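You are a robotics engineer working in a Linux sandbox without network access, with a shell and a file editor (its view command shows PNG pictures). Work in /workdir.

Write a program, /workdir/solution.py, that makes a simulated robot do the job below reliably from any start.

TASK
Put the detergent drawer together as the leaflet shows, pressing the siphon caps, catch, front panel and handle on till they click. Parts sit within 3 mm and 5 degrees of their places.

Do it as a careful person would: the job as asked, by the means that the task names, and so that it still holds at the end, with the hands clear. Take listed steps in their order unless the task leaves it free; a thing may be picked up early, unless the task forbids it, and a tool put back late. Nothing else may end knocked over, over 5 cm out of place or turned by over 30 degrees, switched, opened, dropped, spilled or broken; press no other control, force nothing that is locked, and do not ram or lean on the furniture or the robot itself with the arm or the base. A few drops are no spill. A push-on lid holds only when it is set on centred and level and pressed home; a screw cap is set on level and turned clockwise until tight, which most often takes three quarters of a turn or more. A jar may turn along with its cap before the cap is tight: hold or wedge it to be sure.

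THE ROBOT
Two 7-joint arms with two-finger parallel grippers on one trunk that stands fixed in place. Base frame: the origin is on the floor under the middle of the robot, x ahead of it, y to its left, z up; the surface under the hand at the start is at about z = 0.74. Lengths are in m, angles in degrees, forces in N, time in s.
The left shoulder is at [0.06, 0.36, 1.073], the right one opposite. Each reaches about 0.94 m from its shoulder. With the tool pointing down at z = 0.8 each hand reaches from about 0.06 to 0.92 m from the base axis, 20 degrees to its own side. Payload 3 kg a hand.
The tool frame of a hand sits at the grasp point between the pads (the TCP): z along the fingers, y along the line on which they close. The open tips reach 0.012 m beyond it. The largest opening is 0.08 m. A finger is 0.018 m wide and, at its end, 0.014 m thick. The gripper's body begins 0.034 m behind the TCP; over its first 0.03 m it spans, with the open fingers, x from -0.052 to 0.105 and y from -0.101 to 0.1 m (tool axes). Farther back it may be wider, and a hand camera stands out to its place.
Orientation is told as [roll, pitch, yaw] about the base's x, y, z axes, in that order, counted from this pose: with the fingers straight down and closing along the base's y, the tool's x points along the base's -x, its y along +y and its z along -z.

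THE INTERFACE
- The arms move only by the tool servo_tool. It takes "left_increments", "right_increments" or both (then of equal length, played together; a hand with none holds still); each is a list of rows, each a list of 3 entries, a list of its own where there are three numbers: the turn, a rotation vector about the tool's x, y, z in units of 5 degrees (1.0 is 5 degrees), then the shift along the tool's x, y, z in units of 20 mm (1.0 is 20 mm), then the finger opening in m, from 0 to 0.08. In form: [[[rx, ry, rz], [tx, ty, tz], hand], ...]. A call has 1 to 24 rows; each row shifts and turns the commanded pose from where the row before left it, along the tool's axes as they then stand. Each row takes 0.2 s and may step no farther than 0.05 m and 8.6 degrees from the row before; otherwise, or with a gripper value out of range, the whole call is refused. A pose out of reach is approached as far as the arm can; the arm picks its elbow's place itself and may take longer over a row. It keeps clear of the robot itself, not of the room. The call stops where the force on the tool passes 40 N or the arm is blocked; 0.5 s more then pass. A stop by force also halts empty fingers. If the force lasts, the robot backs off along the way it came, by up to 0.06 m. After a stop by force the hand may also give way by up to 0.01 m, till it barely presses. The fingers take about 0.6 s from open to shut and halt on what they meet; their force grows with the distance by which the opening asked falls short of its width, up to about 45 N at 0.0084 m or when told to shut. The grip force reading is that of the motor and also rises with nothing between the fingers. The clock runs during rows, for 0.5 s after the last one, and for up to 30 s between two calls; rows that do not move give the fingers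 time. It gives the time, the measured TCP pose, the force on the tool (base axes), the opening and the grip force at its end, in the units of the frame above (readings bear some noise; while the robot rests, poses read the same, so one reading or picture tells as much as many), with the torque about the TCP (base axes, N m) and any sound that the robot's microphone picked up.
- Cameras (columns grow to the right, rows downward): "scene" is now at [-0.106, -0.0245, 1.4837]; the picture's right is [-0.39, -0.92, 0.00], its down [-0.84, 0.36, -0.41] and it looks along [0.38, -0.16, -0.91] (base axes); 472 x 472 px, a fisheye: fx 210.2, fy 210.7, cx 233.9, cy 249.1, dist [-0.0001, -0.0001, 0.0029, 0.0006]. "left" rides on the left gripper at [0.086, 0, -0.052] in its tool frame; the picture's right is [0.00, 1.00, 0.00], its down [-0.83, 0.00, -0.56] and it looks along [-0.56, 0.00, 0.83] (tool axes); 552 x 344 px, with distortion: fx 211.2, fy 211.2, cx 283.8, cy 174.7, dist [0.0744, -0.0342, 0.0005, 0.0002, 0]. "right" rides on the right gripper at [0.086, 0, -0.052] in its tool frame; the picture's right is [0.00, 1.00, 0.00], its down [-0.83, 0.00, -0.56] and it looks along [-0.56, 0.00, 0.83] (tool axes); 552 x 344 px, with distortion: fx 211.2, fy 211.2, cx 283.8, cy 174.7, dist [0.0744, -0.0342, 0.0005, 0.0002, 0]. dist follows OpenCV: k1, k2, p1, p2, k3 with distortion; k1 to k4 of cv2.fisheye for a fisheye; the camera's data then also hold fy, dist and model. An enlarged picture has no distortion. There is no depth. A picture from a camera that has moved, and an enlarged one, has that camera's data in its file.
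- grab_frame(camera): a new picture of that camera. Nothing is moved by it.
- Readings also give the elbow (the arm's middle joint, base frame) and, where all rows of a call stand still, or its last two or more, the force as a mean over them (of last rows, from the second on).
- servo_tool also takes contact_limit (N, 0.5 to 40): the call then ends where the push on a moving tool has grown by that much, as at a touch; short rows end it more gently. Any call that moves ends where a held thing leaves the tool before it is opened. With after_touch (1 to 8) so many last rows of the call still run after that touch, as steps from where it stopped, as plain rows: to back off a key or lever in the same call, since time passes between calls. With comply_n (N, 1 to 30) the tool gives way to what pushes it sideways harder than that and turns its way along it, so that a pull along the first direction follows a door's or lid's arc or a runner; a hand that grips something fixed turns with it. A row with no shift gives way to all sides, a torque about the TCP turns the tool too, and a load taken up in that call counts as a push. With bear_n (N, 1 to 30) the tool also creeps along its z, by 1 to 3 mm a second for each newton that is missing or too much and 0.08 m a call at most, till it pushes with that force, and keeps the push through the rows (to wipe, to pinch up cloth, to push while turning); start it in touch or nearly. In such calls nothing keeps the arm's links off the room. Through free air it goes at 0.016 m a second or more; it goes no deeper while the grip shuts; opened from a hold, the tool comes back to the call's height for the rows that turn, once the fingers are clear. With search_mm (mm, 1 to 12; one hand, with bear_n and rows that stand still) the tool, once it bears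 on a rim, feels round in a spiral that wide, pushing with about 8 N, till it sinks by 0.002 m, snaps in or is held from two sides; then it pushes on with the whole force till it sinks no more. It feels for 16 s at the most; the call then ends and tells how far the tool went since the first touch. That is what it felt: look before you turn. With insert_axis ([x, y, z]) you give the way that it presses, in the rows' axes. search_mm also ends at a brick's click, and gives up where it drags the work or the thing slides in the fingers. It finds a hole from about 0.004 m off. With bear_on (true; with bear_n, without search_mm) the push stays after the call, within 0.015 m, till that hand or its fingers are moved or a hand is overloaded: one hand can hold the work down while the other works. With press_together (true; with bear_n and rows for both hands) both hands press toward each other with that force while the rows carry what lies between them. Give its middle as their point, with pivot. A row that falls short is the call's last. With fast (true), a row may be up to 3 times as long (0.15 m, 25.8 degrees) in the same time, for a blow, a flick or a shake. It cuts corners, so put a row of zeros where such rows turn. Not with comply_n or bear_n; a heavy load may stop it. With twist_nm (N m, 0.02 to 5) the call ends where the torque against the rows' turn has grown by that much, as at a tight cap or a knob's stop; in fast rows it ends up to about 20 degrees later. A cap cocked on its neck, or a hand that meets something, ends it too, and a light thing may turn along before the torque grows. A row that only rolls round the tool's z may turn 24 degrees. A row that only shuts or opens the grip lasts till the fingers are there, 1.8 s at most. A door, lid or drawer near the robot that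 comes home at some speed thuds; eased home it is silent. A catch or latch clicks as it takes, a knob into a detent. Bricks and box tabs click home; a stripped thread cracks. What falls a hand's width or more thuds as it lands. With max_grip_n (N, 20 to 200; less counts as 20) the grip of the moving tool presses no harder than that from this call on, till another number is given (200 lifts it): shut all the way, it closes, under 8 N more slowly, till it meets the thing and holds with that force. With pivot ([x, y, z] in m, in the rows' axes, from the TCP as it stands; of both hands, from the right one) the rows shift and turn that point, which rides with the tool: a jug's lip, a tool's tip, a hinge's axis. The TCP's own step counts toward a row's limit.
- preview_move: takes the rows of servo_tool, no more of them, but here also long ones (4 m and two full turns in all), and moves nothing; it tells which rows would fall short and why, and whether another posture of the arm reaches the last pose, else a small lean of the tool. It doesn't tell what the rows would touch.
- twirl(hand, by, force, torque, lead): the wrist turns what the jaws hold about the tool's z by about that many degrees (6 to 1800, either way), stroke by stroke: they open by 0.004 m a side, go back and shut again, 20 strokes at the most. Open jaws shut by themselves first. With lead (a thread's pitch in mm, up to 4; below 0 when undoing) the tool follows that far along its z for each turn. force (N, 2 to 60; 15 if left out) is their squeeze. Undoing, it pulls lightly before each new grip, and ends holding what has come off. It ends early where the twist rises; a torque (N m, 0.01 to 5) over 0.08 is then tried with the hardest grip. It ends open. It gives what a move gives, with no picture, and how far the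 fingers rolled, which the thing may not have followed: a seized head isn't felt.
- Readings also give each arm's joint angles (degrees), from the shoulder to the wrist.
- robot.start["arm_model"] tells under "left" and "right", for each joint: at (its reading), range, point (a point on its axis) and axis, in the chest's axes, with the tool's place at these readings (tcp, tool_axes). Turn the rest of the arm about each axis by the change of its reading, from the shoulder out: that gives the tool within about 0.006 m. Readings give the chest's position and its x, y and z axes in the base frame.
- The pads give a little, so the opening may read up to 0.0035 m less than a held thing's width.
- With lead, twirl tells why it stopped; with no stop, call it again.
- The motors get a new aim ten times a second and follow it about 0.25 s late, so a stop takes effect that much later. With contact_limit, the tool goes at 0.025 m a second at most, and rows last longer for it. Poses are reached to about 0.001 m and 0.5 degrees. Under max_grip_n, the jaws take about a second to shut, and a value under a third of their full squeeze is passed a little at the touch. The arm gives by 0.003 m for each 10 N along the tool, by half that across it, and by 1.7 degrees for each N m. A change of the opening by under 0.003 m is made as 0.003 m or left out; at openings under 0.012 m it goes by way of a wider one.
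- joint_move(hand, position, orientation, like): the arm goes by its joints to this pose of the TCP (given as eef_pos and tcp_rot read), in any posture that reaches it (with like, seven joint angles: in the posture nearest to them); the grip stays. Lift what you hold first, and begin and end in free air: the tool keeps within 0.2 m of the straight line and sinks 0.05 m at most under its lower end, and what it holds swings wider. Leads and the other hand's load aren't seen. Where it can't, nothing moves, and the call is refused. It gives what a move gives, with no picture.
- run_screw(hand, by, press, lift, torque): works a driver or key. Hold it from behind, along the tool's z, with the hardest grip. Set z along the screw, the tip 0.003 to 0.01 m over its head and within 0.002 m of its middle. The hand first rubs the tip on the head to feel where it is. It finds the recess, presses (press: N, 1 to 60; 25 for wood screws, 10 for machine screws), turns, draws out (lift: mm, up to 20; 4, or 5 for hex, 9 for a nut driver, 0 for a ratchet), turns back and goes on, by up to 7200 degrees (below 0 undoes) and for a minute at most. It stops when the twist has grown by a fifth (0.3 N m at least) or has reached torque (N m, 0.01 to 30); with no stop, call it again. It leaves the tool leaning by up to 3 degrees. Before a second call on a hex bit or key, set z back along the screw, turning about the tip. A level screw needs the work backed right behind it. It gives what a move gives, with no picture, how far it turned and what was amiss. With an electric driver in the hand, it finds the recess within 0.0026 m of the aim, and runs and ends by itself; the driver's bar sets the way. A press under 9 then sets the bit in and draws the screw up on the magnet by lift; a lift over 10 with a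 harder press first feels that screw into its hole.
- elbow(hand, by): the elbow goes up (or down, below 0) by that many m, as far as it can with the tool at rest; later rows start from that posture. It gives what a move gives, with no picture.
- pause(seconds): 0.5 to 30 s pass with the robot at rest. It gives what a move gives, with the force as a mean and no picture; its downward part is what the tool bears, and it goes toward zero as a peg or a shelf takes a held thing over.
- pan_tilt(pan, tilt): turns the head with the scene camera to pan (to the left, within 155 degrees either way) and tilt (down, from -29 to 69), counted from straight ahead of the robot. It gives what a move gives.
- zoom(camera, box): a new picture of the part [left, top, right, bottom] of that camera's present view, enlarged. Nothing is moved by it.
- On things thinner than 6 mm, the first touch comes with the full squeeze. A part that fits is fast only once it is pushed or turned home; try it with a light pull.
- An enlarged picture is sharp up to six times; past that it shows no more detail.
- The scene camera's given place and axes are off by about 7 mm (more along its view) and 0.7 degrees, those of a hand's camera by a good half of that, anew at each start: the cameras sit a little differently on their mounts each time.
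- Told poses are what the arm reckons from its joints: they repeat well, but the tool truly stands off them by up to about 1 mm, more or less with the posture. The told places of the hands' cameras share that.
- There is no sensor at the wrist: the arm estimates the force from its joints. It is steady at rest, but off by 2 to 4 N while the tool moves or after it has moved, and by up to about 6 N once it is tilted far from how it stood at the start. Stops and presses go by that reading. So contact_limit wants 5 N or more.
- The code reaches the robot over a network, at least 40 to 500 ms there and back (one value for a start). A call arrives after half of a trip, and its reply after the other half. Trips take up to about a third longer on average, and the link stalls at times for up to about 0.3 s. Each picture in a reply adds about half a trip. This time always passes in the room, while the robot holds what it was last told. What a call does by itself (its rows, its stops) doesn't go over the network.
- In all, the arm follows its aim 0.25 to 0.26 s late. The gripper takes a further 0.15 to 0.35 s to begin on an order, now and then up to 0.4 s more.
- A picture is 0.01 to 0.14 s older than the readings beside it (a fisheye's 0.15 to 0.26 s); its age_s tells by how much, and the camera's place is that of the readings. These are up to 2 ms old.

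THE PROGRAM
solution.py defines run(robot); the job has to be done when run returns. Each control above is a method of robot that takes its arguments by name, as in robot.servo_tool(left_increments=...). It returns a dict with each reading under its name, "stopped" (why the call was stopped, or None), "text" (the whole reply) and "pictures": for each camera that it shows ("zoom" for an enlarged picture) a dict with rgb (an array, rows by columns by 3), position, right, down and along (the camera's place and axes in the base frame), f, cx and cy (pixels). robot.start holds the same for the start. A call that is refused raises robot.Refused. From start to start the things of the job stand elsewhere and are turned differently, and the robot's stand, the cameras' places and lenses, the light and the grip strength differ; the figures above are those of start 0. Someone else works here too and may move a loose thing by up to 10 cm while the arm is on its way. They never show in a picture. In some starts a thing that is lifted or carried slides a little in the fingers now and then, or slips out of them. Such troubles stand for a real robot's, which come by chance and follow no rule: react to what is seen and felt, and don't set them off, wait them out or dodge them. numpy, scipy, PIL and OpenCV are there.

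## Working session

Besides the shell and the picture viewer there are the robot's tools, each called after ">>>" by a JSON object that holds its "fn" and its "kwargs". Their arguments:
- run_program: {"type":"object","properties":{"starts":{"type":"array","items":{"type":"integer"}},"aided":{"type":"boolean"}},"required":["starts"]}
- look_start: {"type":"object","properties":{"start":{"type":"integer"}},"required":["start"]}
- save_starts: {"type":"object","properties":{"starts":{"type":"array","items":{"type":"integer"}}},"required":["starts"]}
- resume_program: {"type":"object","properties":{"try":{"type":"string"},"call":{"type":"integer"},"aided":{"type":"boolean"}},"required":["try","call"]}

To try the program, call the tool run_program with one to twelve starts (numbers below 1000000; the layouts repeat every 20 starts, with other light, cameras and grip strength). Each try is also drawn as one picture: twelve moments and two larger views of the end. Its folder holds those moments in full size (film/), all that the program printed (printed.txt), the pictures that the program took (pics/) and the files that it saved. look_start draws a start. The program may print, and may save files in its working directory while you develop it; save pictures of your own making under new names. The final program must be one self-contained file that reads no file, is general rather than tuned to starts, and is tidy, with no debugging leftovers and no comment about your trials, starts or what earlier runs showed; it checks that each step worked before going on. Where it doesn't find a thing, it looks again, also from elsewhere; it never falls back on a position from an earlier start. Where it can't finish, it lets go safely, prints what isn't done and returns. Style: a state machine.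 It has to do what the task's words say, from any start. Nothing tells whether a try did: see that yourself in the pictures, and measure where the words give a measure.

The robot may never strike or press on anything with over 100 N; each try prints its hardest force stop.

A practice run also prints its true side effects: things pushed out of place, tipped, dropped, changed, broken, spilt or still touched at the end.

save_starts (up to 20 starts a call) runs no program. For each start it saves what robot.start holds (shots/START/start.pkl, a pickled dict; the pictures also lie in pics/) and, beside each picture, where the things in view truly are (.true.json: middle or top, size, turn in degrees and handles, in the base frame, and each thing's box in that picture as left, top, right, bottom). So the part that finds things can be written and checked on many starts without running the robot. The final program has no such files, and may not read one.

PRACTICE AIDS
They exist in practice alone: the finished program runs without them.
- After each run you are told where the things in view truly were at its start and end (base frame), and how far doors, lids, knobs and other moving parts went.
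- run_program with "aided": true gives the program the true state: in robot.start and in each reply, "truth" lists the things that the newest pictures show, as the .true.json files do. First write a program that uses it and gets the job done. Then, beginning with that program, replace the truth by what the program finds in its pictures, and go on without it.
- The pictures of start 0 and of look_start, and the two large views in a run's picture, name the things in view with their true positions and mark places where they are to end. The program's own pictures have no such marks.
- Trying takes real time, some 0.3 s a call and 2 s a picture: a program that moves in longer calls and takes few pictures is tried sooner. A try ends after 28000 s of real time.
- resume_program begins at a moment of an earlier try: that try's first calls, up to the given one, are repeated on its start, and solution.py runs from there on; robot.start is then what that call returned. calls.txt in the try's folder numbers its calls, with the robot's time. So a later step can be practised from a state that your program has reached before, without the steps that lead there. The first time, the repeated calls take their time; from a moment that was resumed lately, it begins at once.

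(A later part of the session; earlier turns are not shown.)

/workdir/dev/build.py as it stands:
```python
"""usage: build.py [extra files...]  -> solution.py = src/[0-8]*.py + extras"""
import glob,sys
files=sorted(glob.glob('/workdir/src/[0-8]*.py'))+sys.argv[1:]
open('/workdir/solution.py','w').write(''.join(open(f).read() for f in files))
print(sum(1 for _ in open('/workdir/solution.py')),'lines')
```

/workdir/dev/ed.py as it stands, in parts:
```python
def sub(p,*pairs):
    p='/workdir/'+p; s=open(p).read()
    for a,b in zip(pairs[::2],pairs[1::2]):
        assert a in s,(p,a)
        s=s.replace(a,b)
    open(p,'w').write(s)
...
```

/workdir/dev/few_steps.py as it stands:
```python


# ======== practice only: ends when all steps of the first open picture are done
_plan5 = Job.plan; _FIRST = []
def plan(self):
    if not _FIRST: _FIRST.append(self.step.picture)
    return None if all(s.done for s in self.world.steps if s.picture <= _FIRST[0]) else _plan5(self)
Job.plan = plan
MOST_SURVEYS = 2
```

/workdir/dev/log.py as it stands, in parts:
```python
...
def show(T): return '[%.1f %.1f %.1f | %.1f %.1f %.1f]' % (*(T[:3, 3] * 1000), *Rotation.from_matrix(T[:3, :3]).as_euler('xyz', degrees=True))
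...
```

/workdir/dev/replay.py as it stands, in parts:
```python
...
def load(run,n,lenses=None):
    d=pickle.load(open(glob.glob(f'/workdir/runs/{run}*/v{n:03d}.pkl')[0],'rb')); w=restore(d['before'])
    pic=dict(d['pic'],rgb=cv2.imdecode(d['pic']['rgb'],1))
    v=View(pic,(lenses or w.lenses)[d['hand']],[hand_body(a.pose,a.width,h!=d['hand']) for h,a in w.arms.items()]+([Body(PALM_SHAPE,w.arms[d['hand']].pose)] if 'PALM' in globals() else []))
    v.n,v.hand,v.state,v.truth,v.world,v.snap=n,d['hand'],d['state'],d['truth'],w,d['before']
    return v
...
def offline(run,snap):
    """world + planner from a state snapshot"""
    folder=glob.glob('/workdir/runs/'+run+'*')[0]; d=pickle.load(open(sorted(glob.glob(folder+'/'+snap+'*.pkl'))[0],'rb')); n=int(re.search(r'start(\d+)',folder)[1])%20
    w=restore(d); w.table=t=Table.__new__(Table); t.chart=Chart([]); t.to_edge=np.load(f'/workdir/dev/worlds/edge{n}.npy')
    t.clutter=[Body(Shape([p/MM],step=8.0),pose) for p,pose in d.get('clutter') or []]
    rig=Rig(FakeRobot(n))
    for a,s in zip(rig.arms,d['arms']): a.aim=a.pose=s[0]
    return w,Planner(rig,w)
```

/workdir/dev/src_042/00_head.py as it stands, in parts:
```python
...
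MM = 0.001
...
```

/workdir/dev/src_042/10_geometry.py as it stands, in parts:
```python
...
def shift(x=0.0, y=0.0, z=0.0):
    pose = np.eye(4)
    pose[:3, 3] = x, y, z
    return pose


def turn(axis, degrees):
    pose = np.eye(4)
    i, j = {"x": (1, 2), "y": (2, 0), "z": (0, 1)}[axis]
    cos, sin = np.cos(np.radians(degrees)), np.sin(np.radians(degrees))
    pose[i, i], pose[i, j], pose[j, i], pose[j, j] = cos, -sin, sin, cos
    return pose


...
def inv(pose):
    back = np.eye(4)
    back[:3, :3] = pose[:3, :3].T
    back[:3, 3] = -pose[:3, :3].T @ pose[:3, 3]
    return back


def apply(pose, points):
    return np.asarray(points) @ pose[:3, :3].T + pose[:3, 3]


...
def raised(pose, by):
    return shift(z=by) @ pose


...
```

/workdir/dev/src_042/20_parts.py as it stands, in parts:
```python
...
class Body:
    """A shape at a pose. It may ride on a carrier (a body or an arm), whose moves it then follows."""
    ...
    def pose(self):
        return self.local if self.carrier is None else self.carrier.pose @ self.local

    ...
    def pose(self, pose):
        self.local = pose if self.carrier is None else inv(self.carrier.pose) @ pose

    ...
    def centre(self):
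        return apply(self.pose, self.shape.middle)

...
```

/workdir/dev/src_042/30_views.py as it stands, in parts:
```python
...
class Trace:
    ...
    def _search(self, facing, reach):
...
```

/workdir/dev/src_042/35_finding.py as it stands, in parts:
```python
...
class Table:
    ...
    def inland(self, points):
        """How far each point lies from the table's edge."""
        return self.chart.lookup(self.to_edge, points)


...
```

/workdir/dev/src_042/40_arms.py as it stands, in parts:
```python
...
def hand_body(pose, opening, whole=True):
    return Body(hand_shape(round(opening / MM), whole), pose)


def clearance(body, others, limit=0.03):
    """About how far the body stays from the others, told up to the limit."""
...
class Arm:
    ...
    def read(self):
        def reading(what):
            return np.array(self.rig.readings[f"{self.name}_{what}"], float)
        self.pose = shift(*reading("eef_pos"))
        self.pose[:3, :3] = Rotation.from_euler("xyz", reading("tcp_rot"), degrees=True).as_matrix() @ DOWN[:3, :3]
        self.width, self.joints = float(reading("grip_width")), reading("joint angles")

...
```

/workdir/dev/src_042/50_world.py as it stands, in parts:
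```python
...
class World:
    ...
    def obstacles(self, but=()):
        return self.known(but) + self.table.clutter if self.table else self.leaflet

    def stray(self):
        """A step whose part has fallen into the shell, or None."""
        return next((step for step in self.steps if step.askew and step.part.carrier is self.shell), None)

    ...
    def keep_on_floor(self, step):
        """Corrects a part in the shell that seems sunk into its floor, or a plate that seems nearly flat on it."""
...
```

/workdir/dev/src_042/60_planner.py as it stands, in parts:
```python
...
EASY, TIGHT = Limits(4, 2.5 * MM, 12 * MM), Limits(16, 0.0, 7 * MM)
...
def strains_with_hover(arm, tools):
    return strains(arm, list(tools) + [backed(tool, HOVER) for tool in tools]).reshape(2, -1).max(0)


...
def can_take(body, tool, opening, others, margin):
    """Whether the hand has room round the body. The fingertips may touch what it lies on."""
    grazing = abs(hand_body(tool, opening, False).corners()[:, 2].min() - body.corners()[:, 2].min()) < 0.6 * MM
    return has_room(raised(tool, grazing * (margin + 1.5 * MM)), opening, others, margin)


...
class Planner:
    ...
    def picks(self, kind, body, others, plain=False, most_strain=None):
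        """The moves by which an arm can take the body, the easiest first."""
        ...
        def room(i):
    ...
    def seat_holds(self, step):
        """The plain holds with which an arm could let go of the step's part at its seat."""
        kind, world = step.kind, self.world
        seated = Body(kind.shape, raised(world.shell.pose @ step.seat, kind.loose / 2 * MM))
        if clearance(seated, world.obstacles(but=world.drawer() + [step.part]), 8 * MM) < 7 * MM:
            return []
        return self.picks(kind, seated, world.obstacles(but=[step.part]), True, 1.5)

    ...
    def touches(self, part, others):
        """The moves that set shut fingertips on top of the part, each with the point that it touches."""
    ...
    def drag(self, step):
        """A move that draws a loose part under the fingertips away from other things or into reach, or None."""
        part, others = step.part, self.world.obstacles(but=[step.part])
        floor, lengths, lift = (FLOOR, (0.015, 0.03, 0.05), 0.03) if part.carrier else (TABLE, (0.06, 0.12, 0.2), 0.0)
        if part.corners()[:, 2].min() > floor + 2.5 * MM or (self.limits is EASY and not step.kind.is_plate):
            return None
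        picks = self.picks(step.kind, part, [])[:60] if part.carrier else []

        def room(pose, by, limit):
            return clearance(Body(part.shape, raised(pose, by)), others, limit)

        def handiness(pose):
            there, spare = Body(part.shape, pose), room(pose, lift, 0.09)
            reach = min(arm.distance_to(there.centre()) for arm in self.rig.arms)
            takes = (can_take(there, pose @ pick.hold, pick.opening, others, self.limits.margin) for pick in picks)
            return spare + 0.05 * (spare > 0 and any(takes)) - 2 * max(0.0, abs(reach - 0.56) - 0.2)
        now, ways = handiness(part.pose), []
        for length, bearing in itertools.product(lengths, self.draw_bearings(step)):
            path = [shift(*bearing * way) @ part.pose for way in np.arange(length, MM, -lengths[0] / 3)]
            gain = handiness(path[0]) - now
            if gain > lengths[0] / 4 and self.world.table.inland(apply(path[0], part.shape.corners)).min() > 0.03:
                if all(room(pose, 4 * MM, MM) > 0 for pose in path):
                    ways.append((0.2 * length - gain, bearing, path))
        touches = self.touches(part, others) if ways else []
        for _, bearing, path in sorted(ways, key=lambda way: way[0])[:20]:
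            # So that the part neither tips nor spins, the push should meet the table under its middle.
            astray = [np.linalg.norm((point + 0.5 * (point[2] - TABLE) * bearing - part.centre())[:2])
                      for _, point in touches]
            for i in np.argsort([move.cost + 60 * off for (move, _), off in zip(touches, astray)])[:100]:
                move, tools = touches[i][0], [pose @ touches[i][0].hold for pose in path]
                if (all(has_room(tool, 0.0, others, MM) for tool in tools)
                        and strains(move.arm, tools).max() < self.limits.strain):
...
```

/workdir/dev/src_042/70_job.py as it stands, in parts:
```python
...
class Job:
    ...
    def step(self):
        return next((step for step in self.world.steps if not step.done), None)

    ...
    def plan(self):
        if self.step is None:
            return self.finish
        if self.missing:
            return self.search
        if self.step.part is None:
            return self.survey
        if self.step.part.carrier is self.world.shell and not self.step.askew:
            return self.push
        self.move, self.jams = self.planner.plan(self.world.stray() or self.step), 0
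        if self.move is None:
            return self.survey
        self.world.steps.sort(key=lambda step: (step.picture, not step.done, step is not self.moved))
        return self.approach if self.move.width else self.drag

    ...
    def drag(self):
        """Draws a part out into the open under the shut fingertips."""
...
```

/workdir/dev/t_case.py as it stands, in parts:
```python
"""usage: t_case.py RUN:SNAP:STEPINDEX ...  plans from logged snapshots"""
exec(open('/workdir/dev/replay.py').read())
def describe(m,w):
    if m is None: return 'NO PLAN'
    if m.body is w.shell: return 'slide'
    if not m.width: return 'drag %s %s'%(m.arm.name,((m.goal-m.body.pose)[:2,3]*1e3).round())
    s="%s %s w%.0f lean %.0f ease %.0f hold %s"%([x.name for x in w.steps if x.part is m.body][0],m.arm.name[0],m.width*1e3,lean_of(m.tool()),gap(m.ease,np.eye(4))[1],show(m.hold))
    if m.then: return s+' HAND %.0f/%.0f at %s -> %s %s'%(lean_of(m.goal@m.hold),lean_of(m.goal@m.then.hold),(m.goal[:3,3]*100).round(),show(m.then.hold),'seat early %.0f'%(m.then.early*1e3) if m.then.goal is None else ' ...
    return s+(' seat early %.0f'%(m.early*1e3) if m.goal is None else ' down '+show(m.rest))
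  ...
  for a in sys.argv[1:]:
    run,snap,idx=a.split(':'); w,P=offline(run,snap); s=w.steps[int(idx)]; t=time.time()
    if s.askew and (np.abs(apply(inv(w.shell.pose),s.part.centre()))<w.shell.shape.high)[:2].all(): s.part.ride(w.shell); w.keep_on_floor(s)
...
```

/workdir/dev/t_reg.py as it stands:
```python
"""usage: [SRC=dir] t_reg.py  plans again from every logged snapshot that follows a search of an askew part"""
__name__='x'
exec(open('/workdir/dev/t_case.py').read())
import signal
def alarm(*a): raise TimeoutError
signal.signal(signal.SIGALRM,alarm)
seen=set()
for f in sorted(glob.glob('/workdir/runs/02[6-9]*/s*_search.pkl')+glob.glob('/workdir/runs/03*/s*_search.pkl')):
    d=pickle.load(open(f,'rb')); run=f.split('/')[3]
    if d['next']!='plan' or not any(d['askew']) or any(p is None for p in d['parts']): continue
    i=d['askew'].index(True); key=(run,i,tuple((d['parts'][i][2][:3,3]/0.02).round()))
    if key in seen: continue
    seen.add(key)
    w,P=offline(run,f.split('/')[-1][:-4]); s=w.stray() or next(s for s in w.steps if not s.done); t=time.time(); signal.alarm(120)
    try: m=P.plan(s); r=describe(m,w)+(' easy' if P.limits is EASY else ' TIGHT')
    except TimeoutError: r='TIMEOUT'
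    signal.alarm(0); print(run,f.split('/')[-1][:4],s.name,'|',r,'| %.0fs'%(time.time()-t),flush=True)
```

```bash
cd /workdir && cat > /tmp/e.py <<'EOF'
exec(open('/workdir/dev/ed.py').read())
sub('src/60_planner.py',
'picks = self.picks(step.kind, part, [])[:60] if part.carrier else []','picks = self.picks(step.kind, part, [])[:60]',
'''            if gain > lengths[0] / 4 and self.world.table.inland(apply(path[0], part.shape.corners)).min() > 0.03:
                if all(room(pose, 4 * MM, MM) > 0 for pose in path):
                    ways.append((0.2 * length - gain, bearing, path))
''','''            safe = self.world.table.inland(apply(path[0], [part.shape.middle]))[0] > 0.05
            if gain > lengths[0] / 4 and safe and all(room(pose, 4 * MM, MM) > -MM for pose in path):
                ways.append((0.2 * length - gain, bearing, path))
''')
sub('dev/replay.py',"t.to_edge=np.load(f'/workdir/dev/worlds/edge{n}.npy')","t.to_edge=pickle.load(open(folder+'/table.pkl','rb')) if glob.glob(folder+'/table.pkl') else np.load(f'/workdir/dev/worlds/edge{n}.npy')")
sub('dev/t_reg.py',"    w,P=offline(","    if len(sys.argv)>1 and len(seen)%2!=int(sys.argv[1]): continue\n    w,P=offline(","s=w.stray() or","w.keep_on_floor(w.steps[i]); s=w.stray() or","'/workdir/runs/03*/s*_search.pkl'","'/workdir/runs/0[34]*/s*_search.pkl'")
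EOF
python3 /tmp/e.py; grep -n "def apply" -A4 src/10_geometry.py; timeout 300 python3 dev/t_case.py 043_start294:s070_plan:1; tail -3 /tmp/reg_new.txt | cut -c1-150; awk '{s+=$NF} END {print NR, s}' /tmp/reg_new.txt
```

```text
37:def apply(pose, points):
38-    return np.asarray(points) @ pose[:3, :3].T + pose[:3, 3]
39-
40-
41-def gap(a, b):
043_start294:s070_plan:1 flap slide easy 6s
037_start243 s064 flap | panel r w56 lean 7 ease 0 hold [67.2 -0.5 69.5 | -180.00 7.50 -90.00] down [580.0 -573.5 740.0 | 0.00 0.00 0.00] easy | 7s
037_start243 s136 flap | panel r w56 lean 7 ease 0 hold [67.3 -0.5 69.5 | -180.00 7.50 -90.00] down [580.0 -573.5 740.0 | 0.00 0.00 0.00] easy | 8s
037_start243 s219 flap | panel r w56 lean 15 ease 0 hold [67.3 -0.9 69.4 | -180.00 15.00 -90.00] down [580.0 -573.5 740.0 | 0.00 0.00 0.00] easy | 5s
91 573
```

```bash
cd /workdir && cat > /tmp/t2.py <<'EOF'
__name__='x'
exec(open('/workdir/dev/t_case.py').read())
w,P=offline('043_start294','s070_plan'); s=w.steps[1]; part=s.part
others=w.obstacles(but=[part]); picks=P.picks(s.kind,part,[])[:60]; print(len(picks),{round(p.width*1e3) for p in picks}, show(w.shell.pose))
for b in range(276,296,4):
    d=turn('z',b)[:3,0]; row=[]
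    for L in (0.12,0.16,0.2,0.24):
        path=[shift(*d*x)@part.pose for x in np.arange(L,MM,-0.02)]; there=Body(part.shape,path[0])
        row.append('%4.0f %4.0f %4.0f %d|'%(clearance(there,others,0.09)*1e3,w.table.inland(there.centre()[None])[0]*1e3,min(clearance(Body(part.shape,raised(p,4*MM)),others,0.01) for p in path)*1e3,sum(can_take(there,path[0]@p.hold,p.opening,others,EASY.margin) for p in picks)))
    print(b,*row)
print(describe(P.drag(s),w), len(P.touches(part,others)), len(P.seat_holds(s)))
EOF
python3 /tmp/t2.py
```

```text
50 {45, 62} [733.1 35.7 740.7 | 0.05 0.01 -5.47]
276   26   24    4 0|   35   28    4 2|   44   32    4 4|   24   36    4 0|
280   18   32    2 0|   24   40    2 0|   31   48    2 0|   18   52    2 0|
284   10   40    1 0|   14   52    1 0|   17   60    1 0|   16   68    1 0|
288    2   48   -0 0|    3   60   -0 0|    4   72   -0 0|    2   88   -0 0|
292   -4   56   -5 0|   -4   72   -5 0|   -4   88   -5 0|   -2  100   -5 0|
NO PLAN 1242 36
```

```bash
cd /workdir && cat > /tmp/e.py <<'EOF'
exec(open('/workdir/dev/ed.py').read())
sub('src/60_planner.py',
'''        def handiness(pose):
''','''        def inland(pose):
            return self.world.table.inland(apply(pose, [part.shape.middle]))[0]

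        def handiness(pose):
''',
'''            return spare + 0.05 * (spare > 0 and any(takes)) - 2 * max(0.0, abs(reach - 0.56) - 0.2)
''','''            remote = 2 * max(0.0, abs(reach - 0.56) - 0.2) + 0.5 * max(0.0, 0.08 - inland(pose))
            return spare + 0.05 * (spare > 0 and any(takes)) - remote
''',
'''            safe = self.world.table.inland(apply(path[0], [part.shape.middle]))[0] > 0.05
            if gain > lengths[0] / 4 and safe and all(room(pose, 4 * MM, MM) > -MM for pose in path):
''','''            if gain > lengths[0] / 4 and inland(path[0]) > 0.05 and all(room(pose, 4 * MM, MM) > -MM for pose in path):
''')
EOF
python3 /tmp/e.py; awk 'length > 120 {print FILENAME": "FNR}' src/*.py; timeout 300 python3 dev/t_case.py 043_start294:s070_plan:1; echo "043_start294 s070_search" > dev/resume_at.txt; python3 dev/build.py dev/log.py dev/resume.py dev/few_steps.py
```

```text
043_start294:s070_plan:1 flap drag left [  62. -190.] easy 2s
2680 lines
```

>>> {"fn": "resume_program", "kwargs": {"try": "runs/043_start294", "call": 70}}

```text
start 294: the program ran to its end; ended at 450 s after 126 calls; force stops 0; side effects: none; picture: runs/044_start294/film.png
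truly, at the start (base frame, m): drawer shell middle [0.83, -0.089, 0.765], turned -6.0 degrees; long divider middle [0.668, 0.301, 0.781], turned 19.0 degrees; short divider middle [0.635, 0.229, 0.781], turned -71.0 degrees; liquid flap middle [0.597, 0.337, 0.781], turned -71.0 degrees; softener insert middle [0.655, -0.439, 0.77], turned 99.0 degrees; siphon cap middle [0.613, 0.011, 0.749], turned -128.0 degrees; siphon cap middle [0.607, -0.156, 0.756], turned -122.0 degrees; stop catch middle [0.574, -0.322, 0.755], turned -99.0 degrees; front panel middle [0.723, 0.32, 0.788], turned -71.0 degrees; pull handle middle [0.728, -0.309, 0.754], turned -146.0 degrees; slotted holder middle [0.668, 0.301, 0.757], turned -71.0 degrees
truly, at the end (base frame, m): drawer shell middle [0.711, -0.029, 0.765], turned -20.0 degrees; long divider middle [0.724, -0.031, 0.775], turned -20.0 degrees; short divider middle [0.755, -0.042, 0.775], turned -20.0 degrees; liquid flap middle [0.682, -0.015, 0.775], turned -20.0 degrees; softener insert middle [0.655, -0.439, 0.77], turned 99.0 degrees; siphon cap middle [0.614, 0.01, 0.749], turned -61.0 degrees; siphon cap middle [0.607, -0.156, 0.756], turned -122.0 degrees; stop catch middle [0.574, -0.322, 0.755], turned -99.0 degrees; front panel middle [0.732, 0.317, 0.788], turned -67.0 degrees; pull handle middle [0.728, -0.309, 0.754], turned -146.0 degrees; leaflet middle [1.06, 0.055, 0.873], turned -89.0 degrees; slotted holder middle [0.679, 0.294, 0.757], turned -67.0 degrees
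```

```bash
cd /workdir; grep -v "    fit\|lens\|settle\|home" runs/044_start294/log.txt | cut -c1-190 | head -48
```

```text
PLAN flap c70 t150 v0
    move left flap [631.8 144.1 741.6 | 90.0 -0.0 -76.4] pick [534.1 335.7 755.4 | 180.0 0.0 20.0] w0 cost 0.1 early 0
DRAG flap c70 t150 v0
    c74 l servo {'contact_limit': 6} z20.0 F [-0.8 -1.8  0.4] w0.0 stopped in row 13 : 
    c75 l servo {'bear_n': 6} z14.9 F [1.2 2.7 6.6] w0.0 
    c76 l servo {'bear_n': 6} z15.0 F [-1.9  4.2  3.8] w0.0 
SEARCH flap c77 t174 v0
    find flap [1, 2, 3, 4] [602. 137. 760.] ('[622.3 169.0 741.3 | 90.0 -0.0 -77.7]', array([592., 162., 741.]), 'tilt 90') truth []
    ! level
    cpu 17
PLAN flap c89 t200 v4
    move left short divider seat pick [651.7 220.5 803.6 | 180.0 0.0 113.1] w3 cost 0.5 early 0
APPROACH flap c89 t200 v4
GRASP flap c92 t225 v5
    c96 l servo {'contact_limit': 8} z65.3 F [ 0.  -1.1 -1.3] w14.8 
    shut w3.0
LIFT flap c97 t233 v5
CARRY flap c98 t235 v5
ALIGN flap c100 t240 v5
    in hand [-0.4 -0.4 -0.4 | 0.2 -0.3 -0.0] shell [732.9 34.6 740.9 | -0.0 0.1 -5.3]
PUT_DOWN flap c104 t245 v8
    c108 l servo {'contact_limit': 6} z54.6 F [ 0.8 -1.1 -1.2] w3.0 stopped in row 23 : 
SEARCH flap c110 t263 v8
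    find short divider [9, 10, 11, 12] [670. 540. 760.] ('[672.0 542.0 740.5 | 0.3 0.2 0.1]', array([672., 542., 771.]), 'tilt 0') truth []
    ! askew
    cpu 12
PLAN flap c121 t289 v12
    move left None [712.9 -25.4 740.9 | -0.0 0.1 -20.3] pick [647.4 -37.8 789.5 | -179.9 0.0 84.7] w3 cost 0.0 early 0
APPROACH flap c121 t289 v12
GRASP flap c124 t311 v13
    c127 l servo {'contact_limit': 8} z48.1 F [ 0.9 -1.6 -1.2] w15.2 
    shut w2.7
SLIDE flap c128 t318 v13
PLAN flap c132 t323 v14
    move left flap [488.8 12.9 952.5 | 34.4 21.2 4.4] pick [607.4 131.4 751.8 | 180.0 0.0 102.3] w45 cost 1.9 early 0
    then [529.1 11.9 963.2 | -124.4 -21.2 -175.6] [470.9 -11.9 996.8 | -147.0 15.0 -0.0] take [-34.5 0.0 41.5 | 180.0 -7.5 -0.0] give [33.5 10.5 22.5 | -90.0 -0.0 -180.0] early 26
APPROACH flap c132 t323 v14
GRASP flap c136 t333 v15
    c139 l servo {'contact_limit': 8} z12.2 F [-0.1 -0.8 -1.2] w57.0 
    shut w43.3
LIFT flap c140 t341 v15
CARRY flap c141 t343 v15
    posture off left 36 [ -9.8  17.4  36.2 125.4  69.7  49.6 -13.6]
HAND_OVER flap c144 t350 v15
    c150 r servo {'contact_limit': 8} z255.4 F [-2.1 -1.6 -1.3] w15.6 
    shut w2.3
LIFT flap c154 t371 v17
CARRY flap c155 t373 v17
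```

```bash
cd /workdir && cat > /tmp/t2.py <<'EOF'
__name__='x'
exec(open('/workdir/dev/t_case.py').read())
for snap in ('s089_plan','s104_align'):
    w,P=offline('044_start294',snap); d=pickle.load(open('/workdir/runs/044_start294/%s.pkl'%snap,'rb')); m=d['move']; s=w.steps[m[1]]
    hold=m[2] if 'plan' in snap else inv(s.part.local)
    tool=w.shell.pose@m[5]@hold; arm=P.rig.arms[0]
    print(snap,s.name,show(tool),'early',m[7],'strain',strains_with_hover(arm,[tool]),[round(clearance(hand_body(tool,m[8]),[o],0.02)*1e3,1) for o in w.obstacles()])
EOF
python3 /tmp/t2.py; grep -c PUT_DOWN runs/04[23]*/log.txt runs/038*/log.txt | grep -v ":0"
```

```text
s089_plan short divider [779.4 31.1 799.4 | -179.97 0.14 174.70] early 0.0 strain [0.52] [np.float64(15.5), np.float64(16.2), 20.0, 20.0, 20.0, 20.0, 20.0, 20.0, 20.0, 20.0, 20.0, 20.0]
s104_align short divider [777.7 30.8 798.9 | 179.76 -0.37 174.65] early 0.0 strain [0.59] [np.float64(15.6), np.float64(15.8), 20.0, 20.0, 20.0, 20.0, 20.0, 20.0, 20.0, 20.0, 20.0]
```

```bash
cd /workdir && cat > /tmp/e.py <<'EOF'
exec(open('/workdir/dev/ed.py').read())
sub('src/70_job.py',
'''        self.world.steps.sort(key=lambda step: (step.picture, not step.done, step is not self.moved))
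''','''        moved = self.moved
        self.world.steps.sort(key=lambda step: (step.picture, not step.done, step is not moved))
''')
EOF
python3 /tmp/e.py; grep -n "\.sort(" src/*.py | cut -c1-150; cp runs/043_start294/table.pkl runs/044_start294/; echo "044_start294 s089_search" > dev/resume_at.txt; python3 dev/build.py dev/log.py dev/resume.py; sed -n 87,90p runs/044_start294/calls.txt; wc -l runs/044_start294/calls.txt
```

```text
src/50_world.py:99:        loose.sort(key=lambda step: (step.kind.shape.colour == WHITE, step.part is None))
src/70_job.py:238:        self.world.steps.sort(key=lambda step: (step.picture, not step.done, step is not moved))
2672 lines
87 198.6 s servo_tool
88 199.6 s elbow
89 199.8 s grab_frame
90 223.3 s servo_tool
196 runs/044_start294/calls.txt
```

>>> {"fn": "resume_program", "kwargs": {"try": "runs/044_start294", "call": 89}}

```text
start 294: the program ran to its end; ended at 762 s after 276 calls; force stops 0; side effects: none; picture: runs/045_start294/film.png
truly, at the start (base frame, m): drawer shell middle [0.83, -0.089, 0.765], turned -6.0 degrees; long divider middle [0.668, 0.301, 0.781], turned 19.0 degrees; short divider middle [0.635, 0.229, 0.781], turned -71.0 degrees; liquid flap middle [0.597, 0.337, 0.781], turned -71.0 degrees; softener insert middle [0.655, -0.439, 0.77], turned 99.0 degrees; siphon cap middle [0.613, 0.011, 0.749], turned -128.0 degrees; siphon cap middle [0.607, -0.156, 0.756], turned -122.0 degrees; stop catch middle [0.574, -0.322, 0.755], turned -99.0 degrees; front panel middle [0.723, 0.32, 0.788], turned -71.0 degrees; pull handle middle [0.728, -0.309, 0.754], turned -146.0 degrees; slotted holder middle [0.668, 0.301, 0.757], turned -71.0 degrees
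truly, at the end (base frame, m): drawer shell middle [0.714, -0.03, 0.765], turned -20.0 degrees; long divider middle [0.726, -0.03, 0.775], turned -20.0 degrees; short divider middle [0.758, -0.042, 0.775], turned -20.0 degrees; liquid flap middle [0.684, -0.015, 0.775], turned -19.0 degrees; softener insert middle [0.74, -0.092, 0.774], turned 160.0 degrees; siphon cap middle [0.781, 0.024, 0.764], turned -23.0 degrees; stop catch middle [0.719, 0.087, 0.79], turned 160.0 degrees; front panel middle [0.675, -0.137, 0.78], turned -20.0 degrees; pull handle middle [0.672, -0.148, 0.804], turned -20.0 degrees; slotted holder middle [0.678, 0.294, 0.757], turned -67.0 degrees
The drawer is put together.
```

```bash
cd /workdir; (python3 dev/t_reg.py 0 > /tmp/r0.txt 2>&1 &); timeout 570 python3 dev/t_reg.py 1 > /tmp/r1.txt 2>&1; sleep 5; pgrep -f t_reg; cat /tmp/r0.txt /tmp/r1.txt | sort > /tmp/reg_new2.txt; python3 - <<'EOF'
def rd(p): return {tuple(l.split()[:2]):l.split('|',1)[1].rsplit('|',1)[0].strip() for l in open(p) if '|' in l}
a,b=rd('/tmp/reg_new.txt'),rd('/tmp/reg_new2.txt'); bad=lambda s:'NO PLAN' in s or 'TIMEOUT' in s
print(len(a),len(b),'no plan before',sum(map(bad,a.values())),'now',sum(bad(b[k]) for k in a if k in b),'missing',sum(k not in b for k in a))
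for k in b:
    if bad(b[k]) or (k in a and bad(a[k])): print(k,'|',a.get(k,'-')[:30],'->',b[k][:40])
EOF
```

```text
19185
89 77 no plan before 1 now 7 missing 14
('026_start124', 's106') | flap r w3 lean 0 ease 0 hold [ -> TIMEOUT
('026_start126', 's087') | long divider l w3 lean 0 ease  -> TIMEOUT
('030_start140', 's183') | NO PLAN TIGHT -> TIMEOUT
('031_start140', 's221') | short divider r w3 lean 0 ease -> TIMEOUT
('032_start140', 's343') | drag left [15. 48.] TIGHT -> TIMEOUT
('032_start140', 's395') | drag left [15. 48.] TIGHT -> TIMEOUT
('032_start140', 's452') | drag left [15. 48.] TIGHT -> TIMEOUT
```

```bash
cd /workdir && python3 dev/build.py && python3 - <<'EOF'
import ast,re,collections
s=open('/workdir/solution.py').read(); t=ast.parse(s)
words=collections.Counter(re.findall(r'[A-Za-z_]\w*',s))
defs=[n.name for n in ast.walk(t) if isinstance(n,(ast.FunctionDef,ast.ClassDef))]
defs+=[x.id for n in t.body if isinstance(n,ast.Assign) for tg in n.targets for x in ast.walk(tg) if isinstance(x,ast.Name)]
defs+=[(a.asname or a.name) for n in t.body if isinstance(n,(ast.Import,ast.ImportFrom)) for a in n.names]
print('used once:',[d for d in defs if words[d]<2])
for f in ast.walk(t):
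    if isinstance(f,ast.FunctionDef):
        loads={n.id for n in ast.walk(f) if isinstance(n,ast.Name) and isinstance(n.ctx,ast.Load)}
        un={n.id for n in ast.walk(f) if isinstance(n,ast.Name) and isinstance(n.ctx,ast.Store)}|{a.arg for a in f.args.args}
        un-=loads|{'_','self'}
        if un: print(f.name,un)
print(max(map(len,s.split('\n'))))
EOF
grep -n -i "open(\|pickle\|truth\|trial\|start [0-9]\|run [0-9]\|debug\|TODO\|practice\|print(" solution.py
```

```text
2536 lines
used once: []
120
2099:                print("Broken off:", trouble)
2522:        print("The drawer is put together.")
2526:        print("Not done:", ", ".join(step.name for step in self.world.steps if not step.done))
```

```bash
cd /workdir && pkill -f t_reg; cat > /tmp/t3.py <<'EOF'
__name__='x'
exec(open('/workdir/dev/t_case.py').read())
import cProfile,pstats
w,P=offline('026_start124','s106_search'); s=w.stray(); w.keep_on_floor(s); t=time.time()
pr=cProfile.Profile(); pr.enable(); m=P.plan(s); pr.disable(); print(describe(m,w),time.time()-t)
st=pstats.Stats(pr).stats
for k,v in sorted(st.items(),key=lambda kv:-kv[1][3])[:16]: print(k[2],v[0],'%.0f'%v[3])
EOF
timeout 570 python3 /tmp/t3.py; grep "026_start124 s106\|032_start140 s343" /tmp/reg_new.txt | rev | cut -c1-20 | rev
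```

```text
flap r w3 lean 0 ease 0 hold [0.0 0.0 54.5 | 180.00 0.00 180.00] down [580.0 -539.0 741.5 | 90.00 0.00 0.00] 334.25486731529236
plan 1 334
advance 67 327
opens_way 65 317
slide 2 292
picks 269 276
drag 65 186
room 209626 168
clearance 614774 156
has_room 515226 148
can_take 339849 136
next_move 67 135
<lambda> 134 134
strains_with_hover 416 77
distance 732616 75
strains 492 70
solve 492 69bash: rev: command not found
bash: rev: command not found
```

```bash
cd /workdir && cat > /tmp/e.py <<'EOF'
exec(open('/workdir/dev/ed.py').read())
sub('src/60_planner.py',
'''            gain = handiness(path[0]) - now
            if gain > lengths[0] / 4 and inland(path[0]) > 0.05 and all(room(pose, 4 * MM, MM) > -MM for pose in path):
                ways.append((0.2 * length - gain, bearing, path))
''','''            free = inland(path[0]) > 0.05 and all(room(pose, 4 * MM, MM) > -MM for pose in path)
            if free and (gain := handiness(path[0]) - now) > lengths[0] / 4:
                ways.append((0.2 * length - gain, bearing, path))
''')
sub('dev/t_reg.py','signal.alarm(120)','signal.alarm(400)')
EOF
python3 /tmp/e.py; export OMP_NUM_THREADS=1 OPENBLAS_NUM_THREADS=1; python3 dev/t_reg.py 0 > /tmp/r0.txt 2>&1 & python3 dev/t_reg.py 1 > /tmp/r1.txt 2>&1; wait; cat /tmp/r0.txt /tmp/r1.txt | sort > /tmp/reg_new2.txt; python3 - <<'EOF'
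def rd(p): return {tuple(l.split()[:2]):l.split('|',1)[1].strip() for l in open(p) if '|' in l}
a,b=rd('/tmp/reg_new.txt'),rd('/tmp/reg_new2.txt'); bad=lambda s:'NO PLAN' in s or 'TIMEOUT' in s
print(len(a),len(b),'no plan before',sum(map(bad,a.values())),'now',sum(bad(b[k]) for k in a if k in b),'missing',sum(k not in b for k in a))
for k in b:
    if bad(b[k]) or (k in a and bad(a[k])) or int(b[k].split()[-1][:-1])>90: print(k,'|',a.get(k,'-')[:24],'->',b[k][:30],b[k][-5:])
EOF
```

```text
Still running in the background as job /tmp/bash_jobs.1000/3a6181bfba25 (pid 19251).
```

```bash
cat /tmp/bash_jobs.1000/3a6181bfba25/stdout /tmp/bash_jobs.1000/3a6181bfba25/stderr | cut -c1-160
```

```text
89 109 no plan before 1 now 1 missing 0
('026_start124', 's106') | flap r w3 lean 0 ease 0  -> flap r w3 lean 0 ease 0 hold [  240s
('026_start126', 's087') | long divider l w3 lean 0 -> long divider l w3 lean 0 ease   133s
('030_start140', 's183') | NO PLAN TIGHT | 96s -> NO PLAN TIGHT | 171s  171s
('031_start140', 's221') | short divider r w3 lean  -> short divider r w3 lean 0 ease  134s
('038_start268', 's085') | - -> flap r w3 lean 0 ease 0 hold [  145s
('040_start268', 's085') | - -> flap r w3 lean 0 ease 0 hold [  139s
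('040_start268', 's221') | - -> NO PLAN TIGHT | 27s | 27s
```

```bash
cd /workdir && python3 dev/build.py && python3 -m py_compile solution.py && awk 'length > 120' solution.py | wc -l && md5sum solution.py && cp -r src dev/src_046 && cp solution.py dev/final_046.py
```

```text
2536 lines
0
c4726c8c059ed24787bcad4700b0f7b9  solution.py
```

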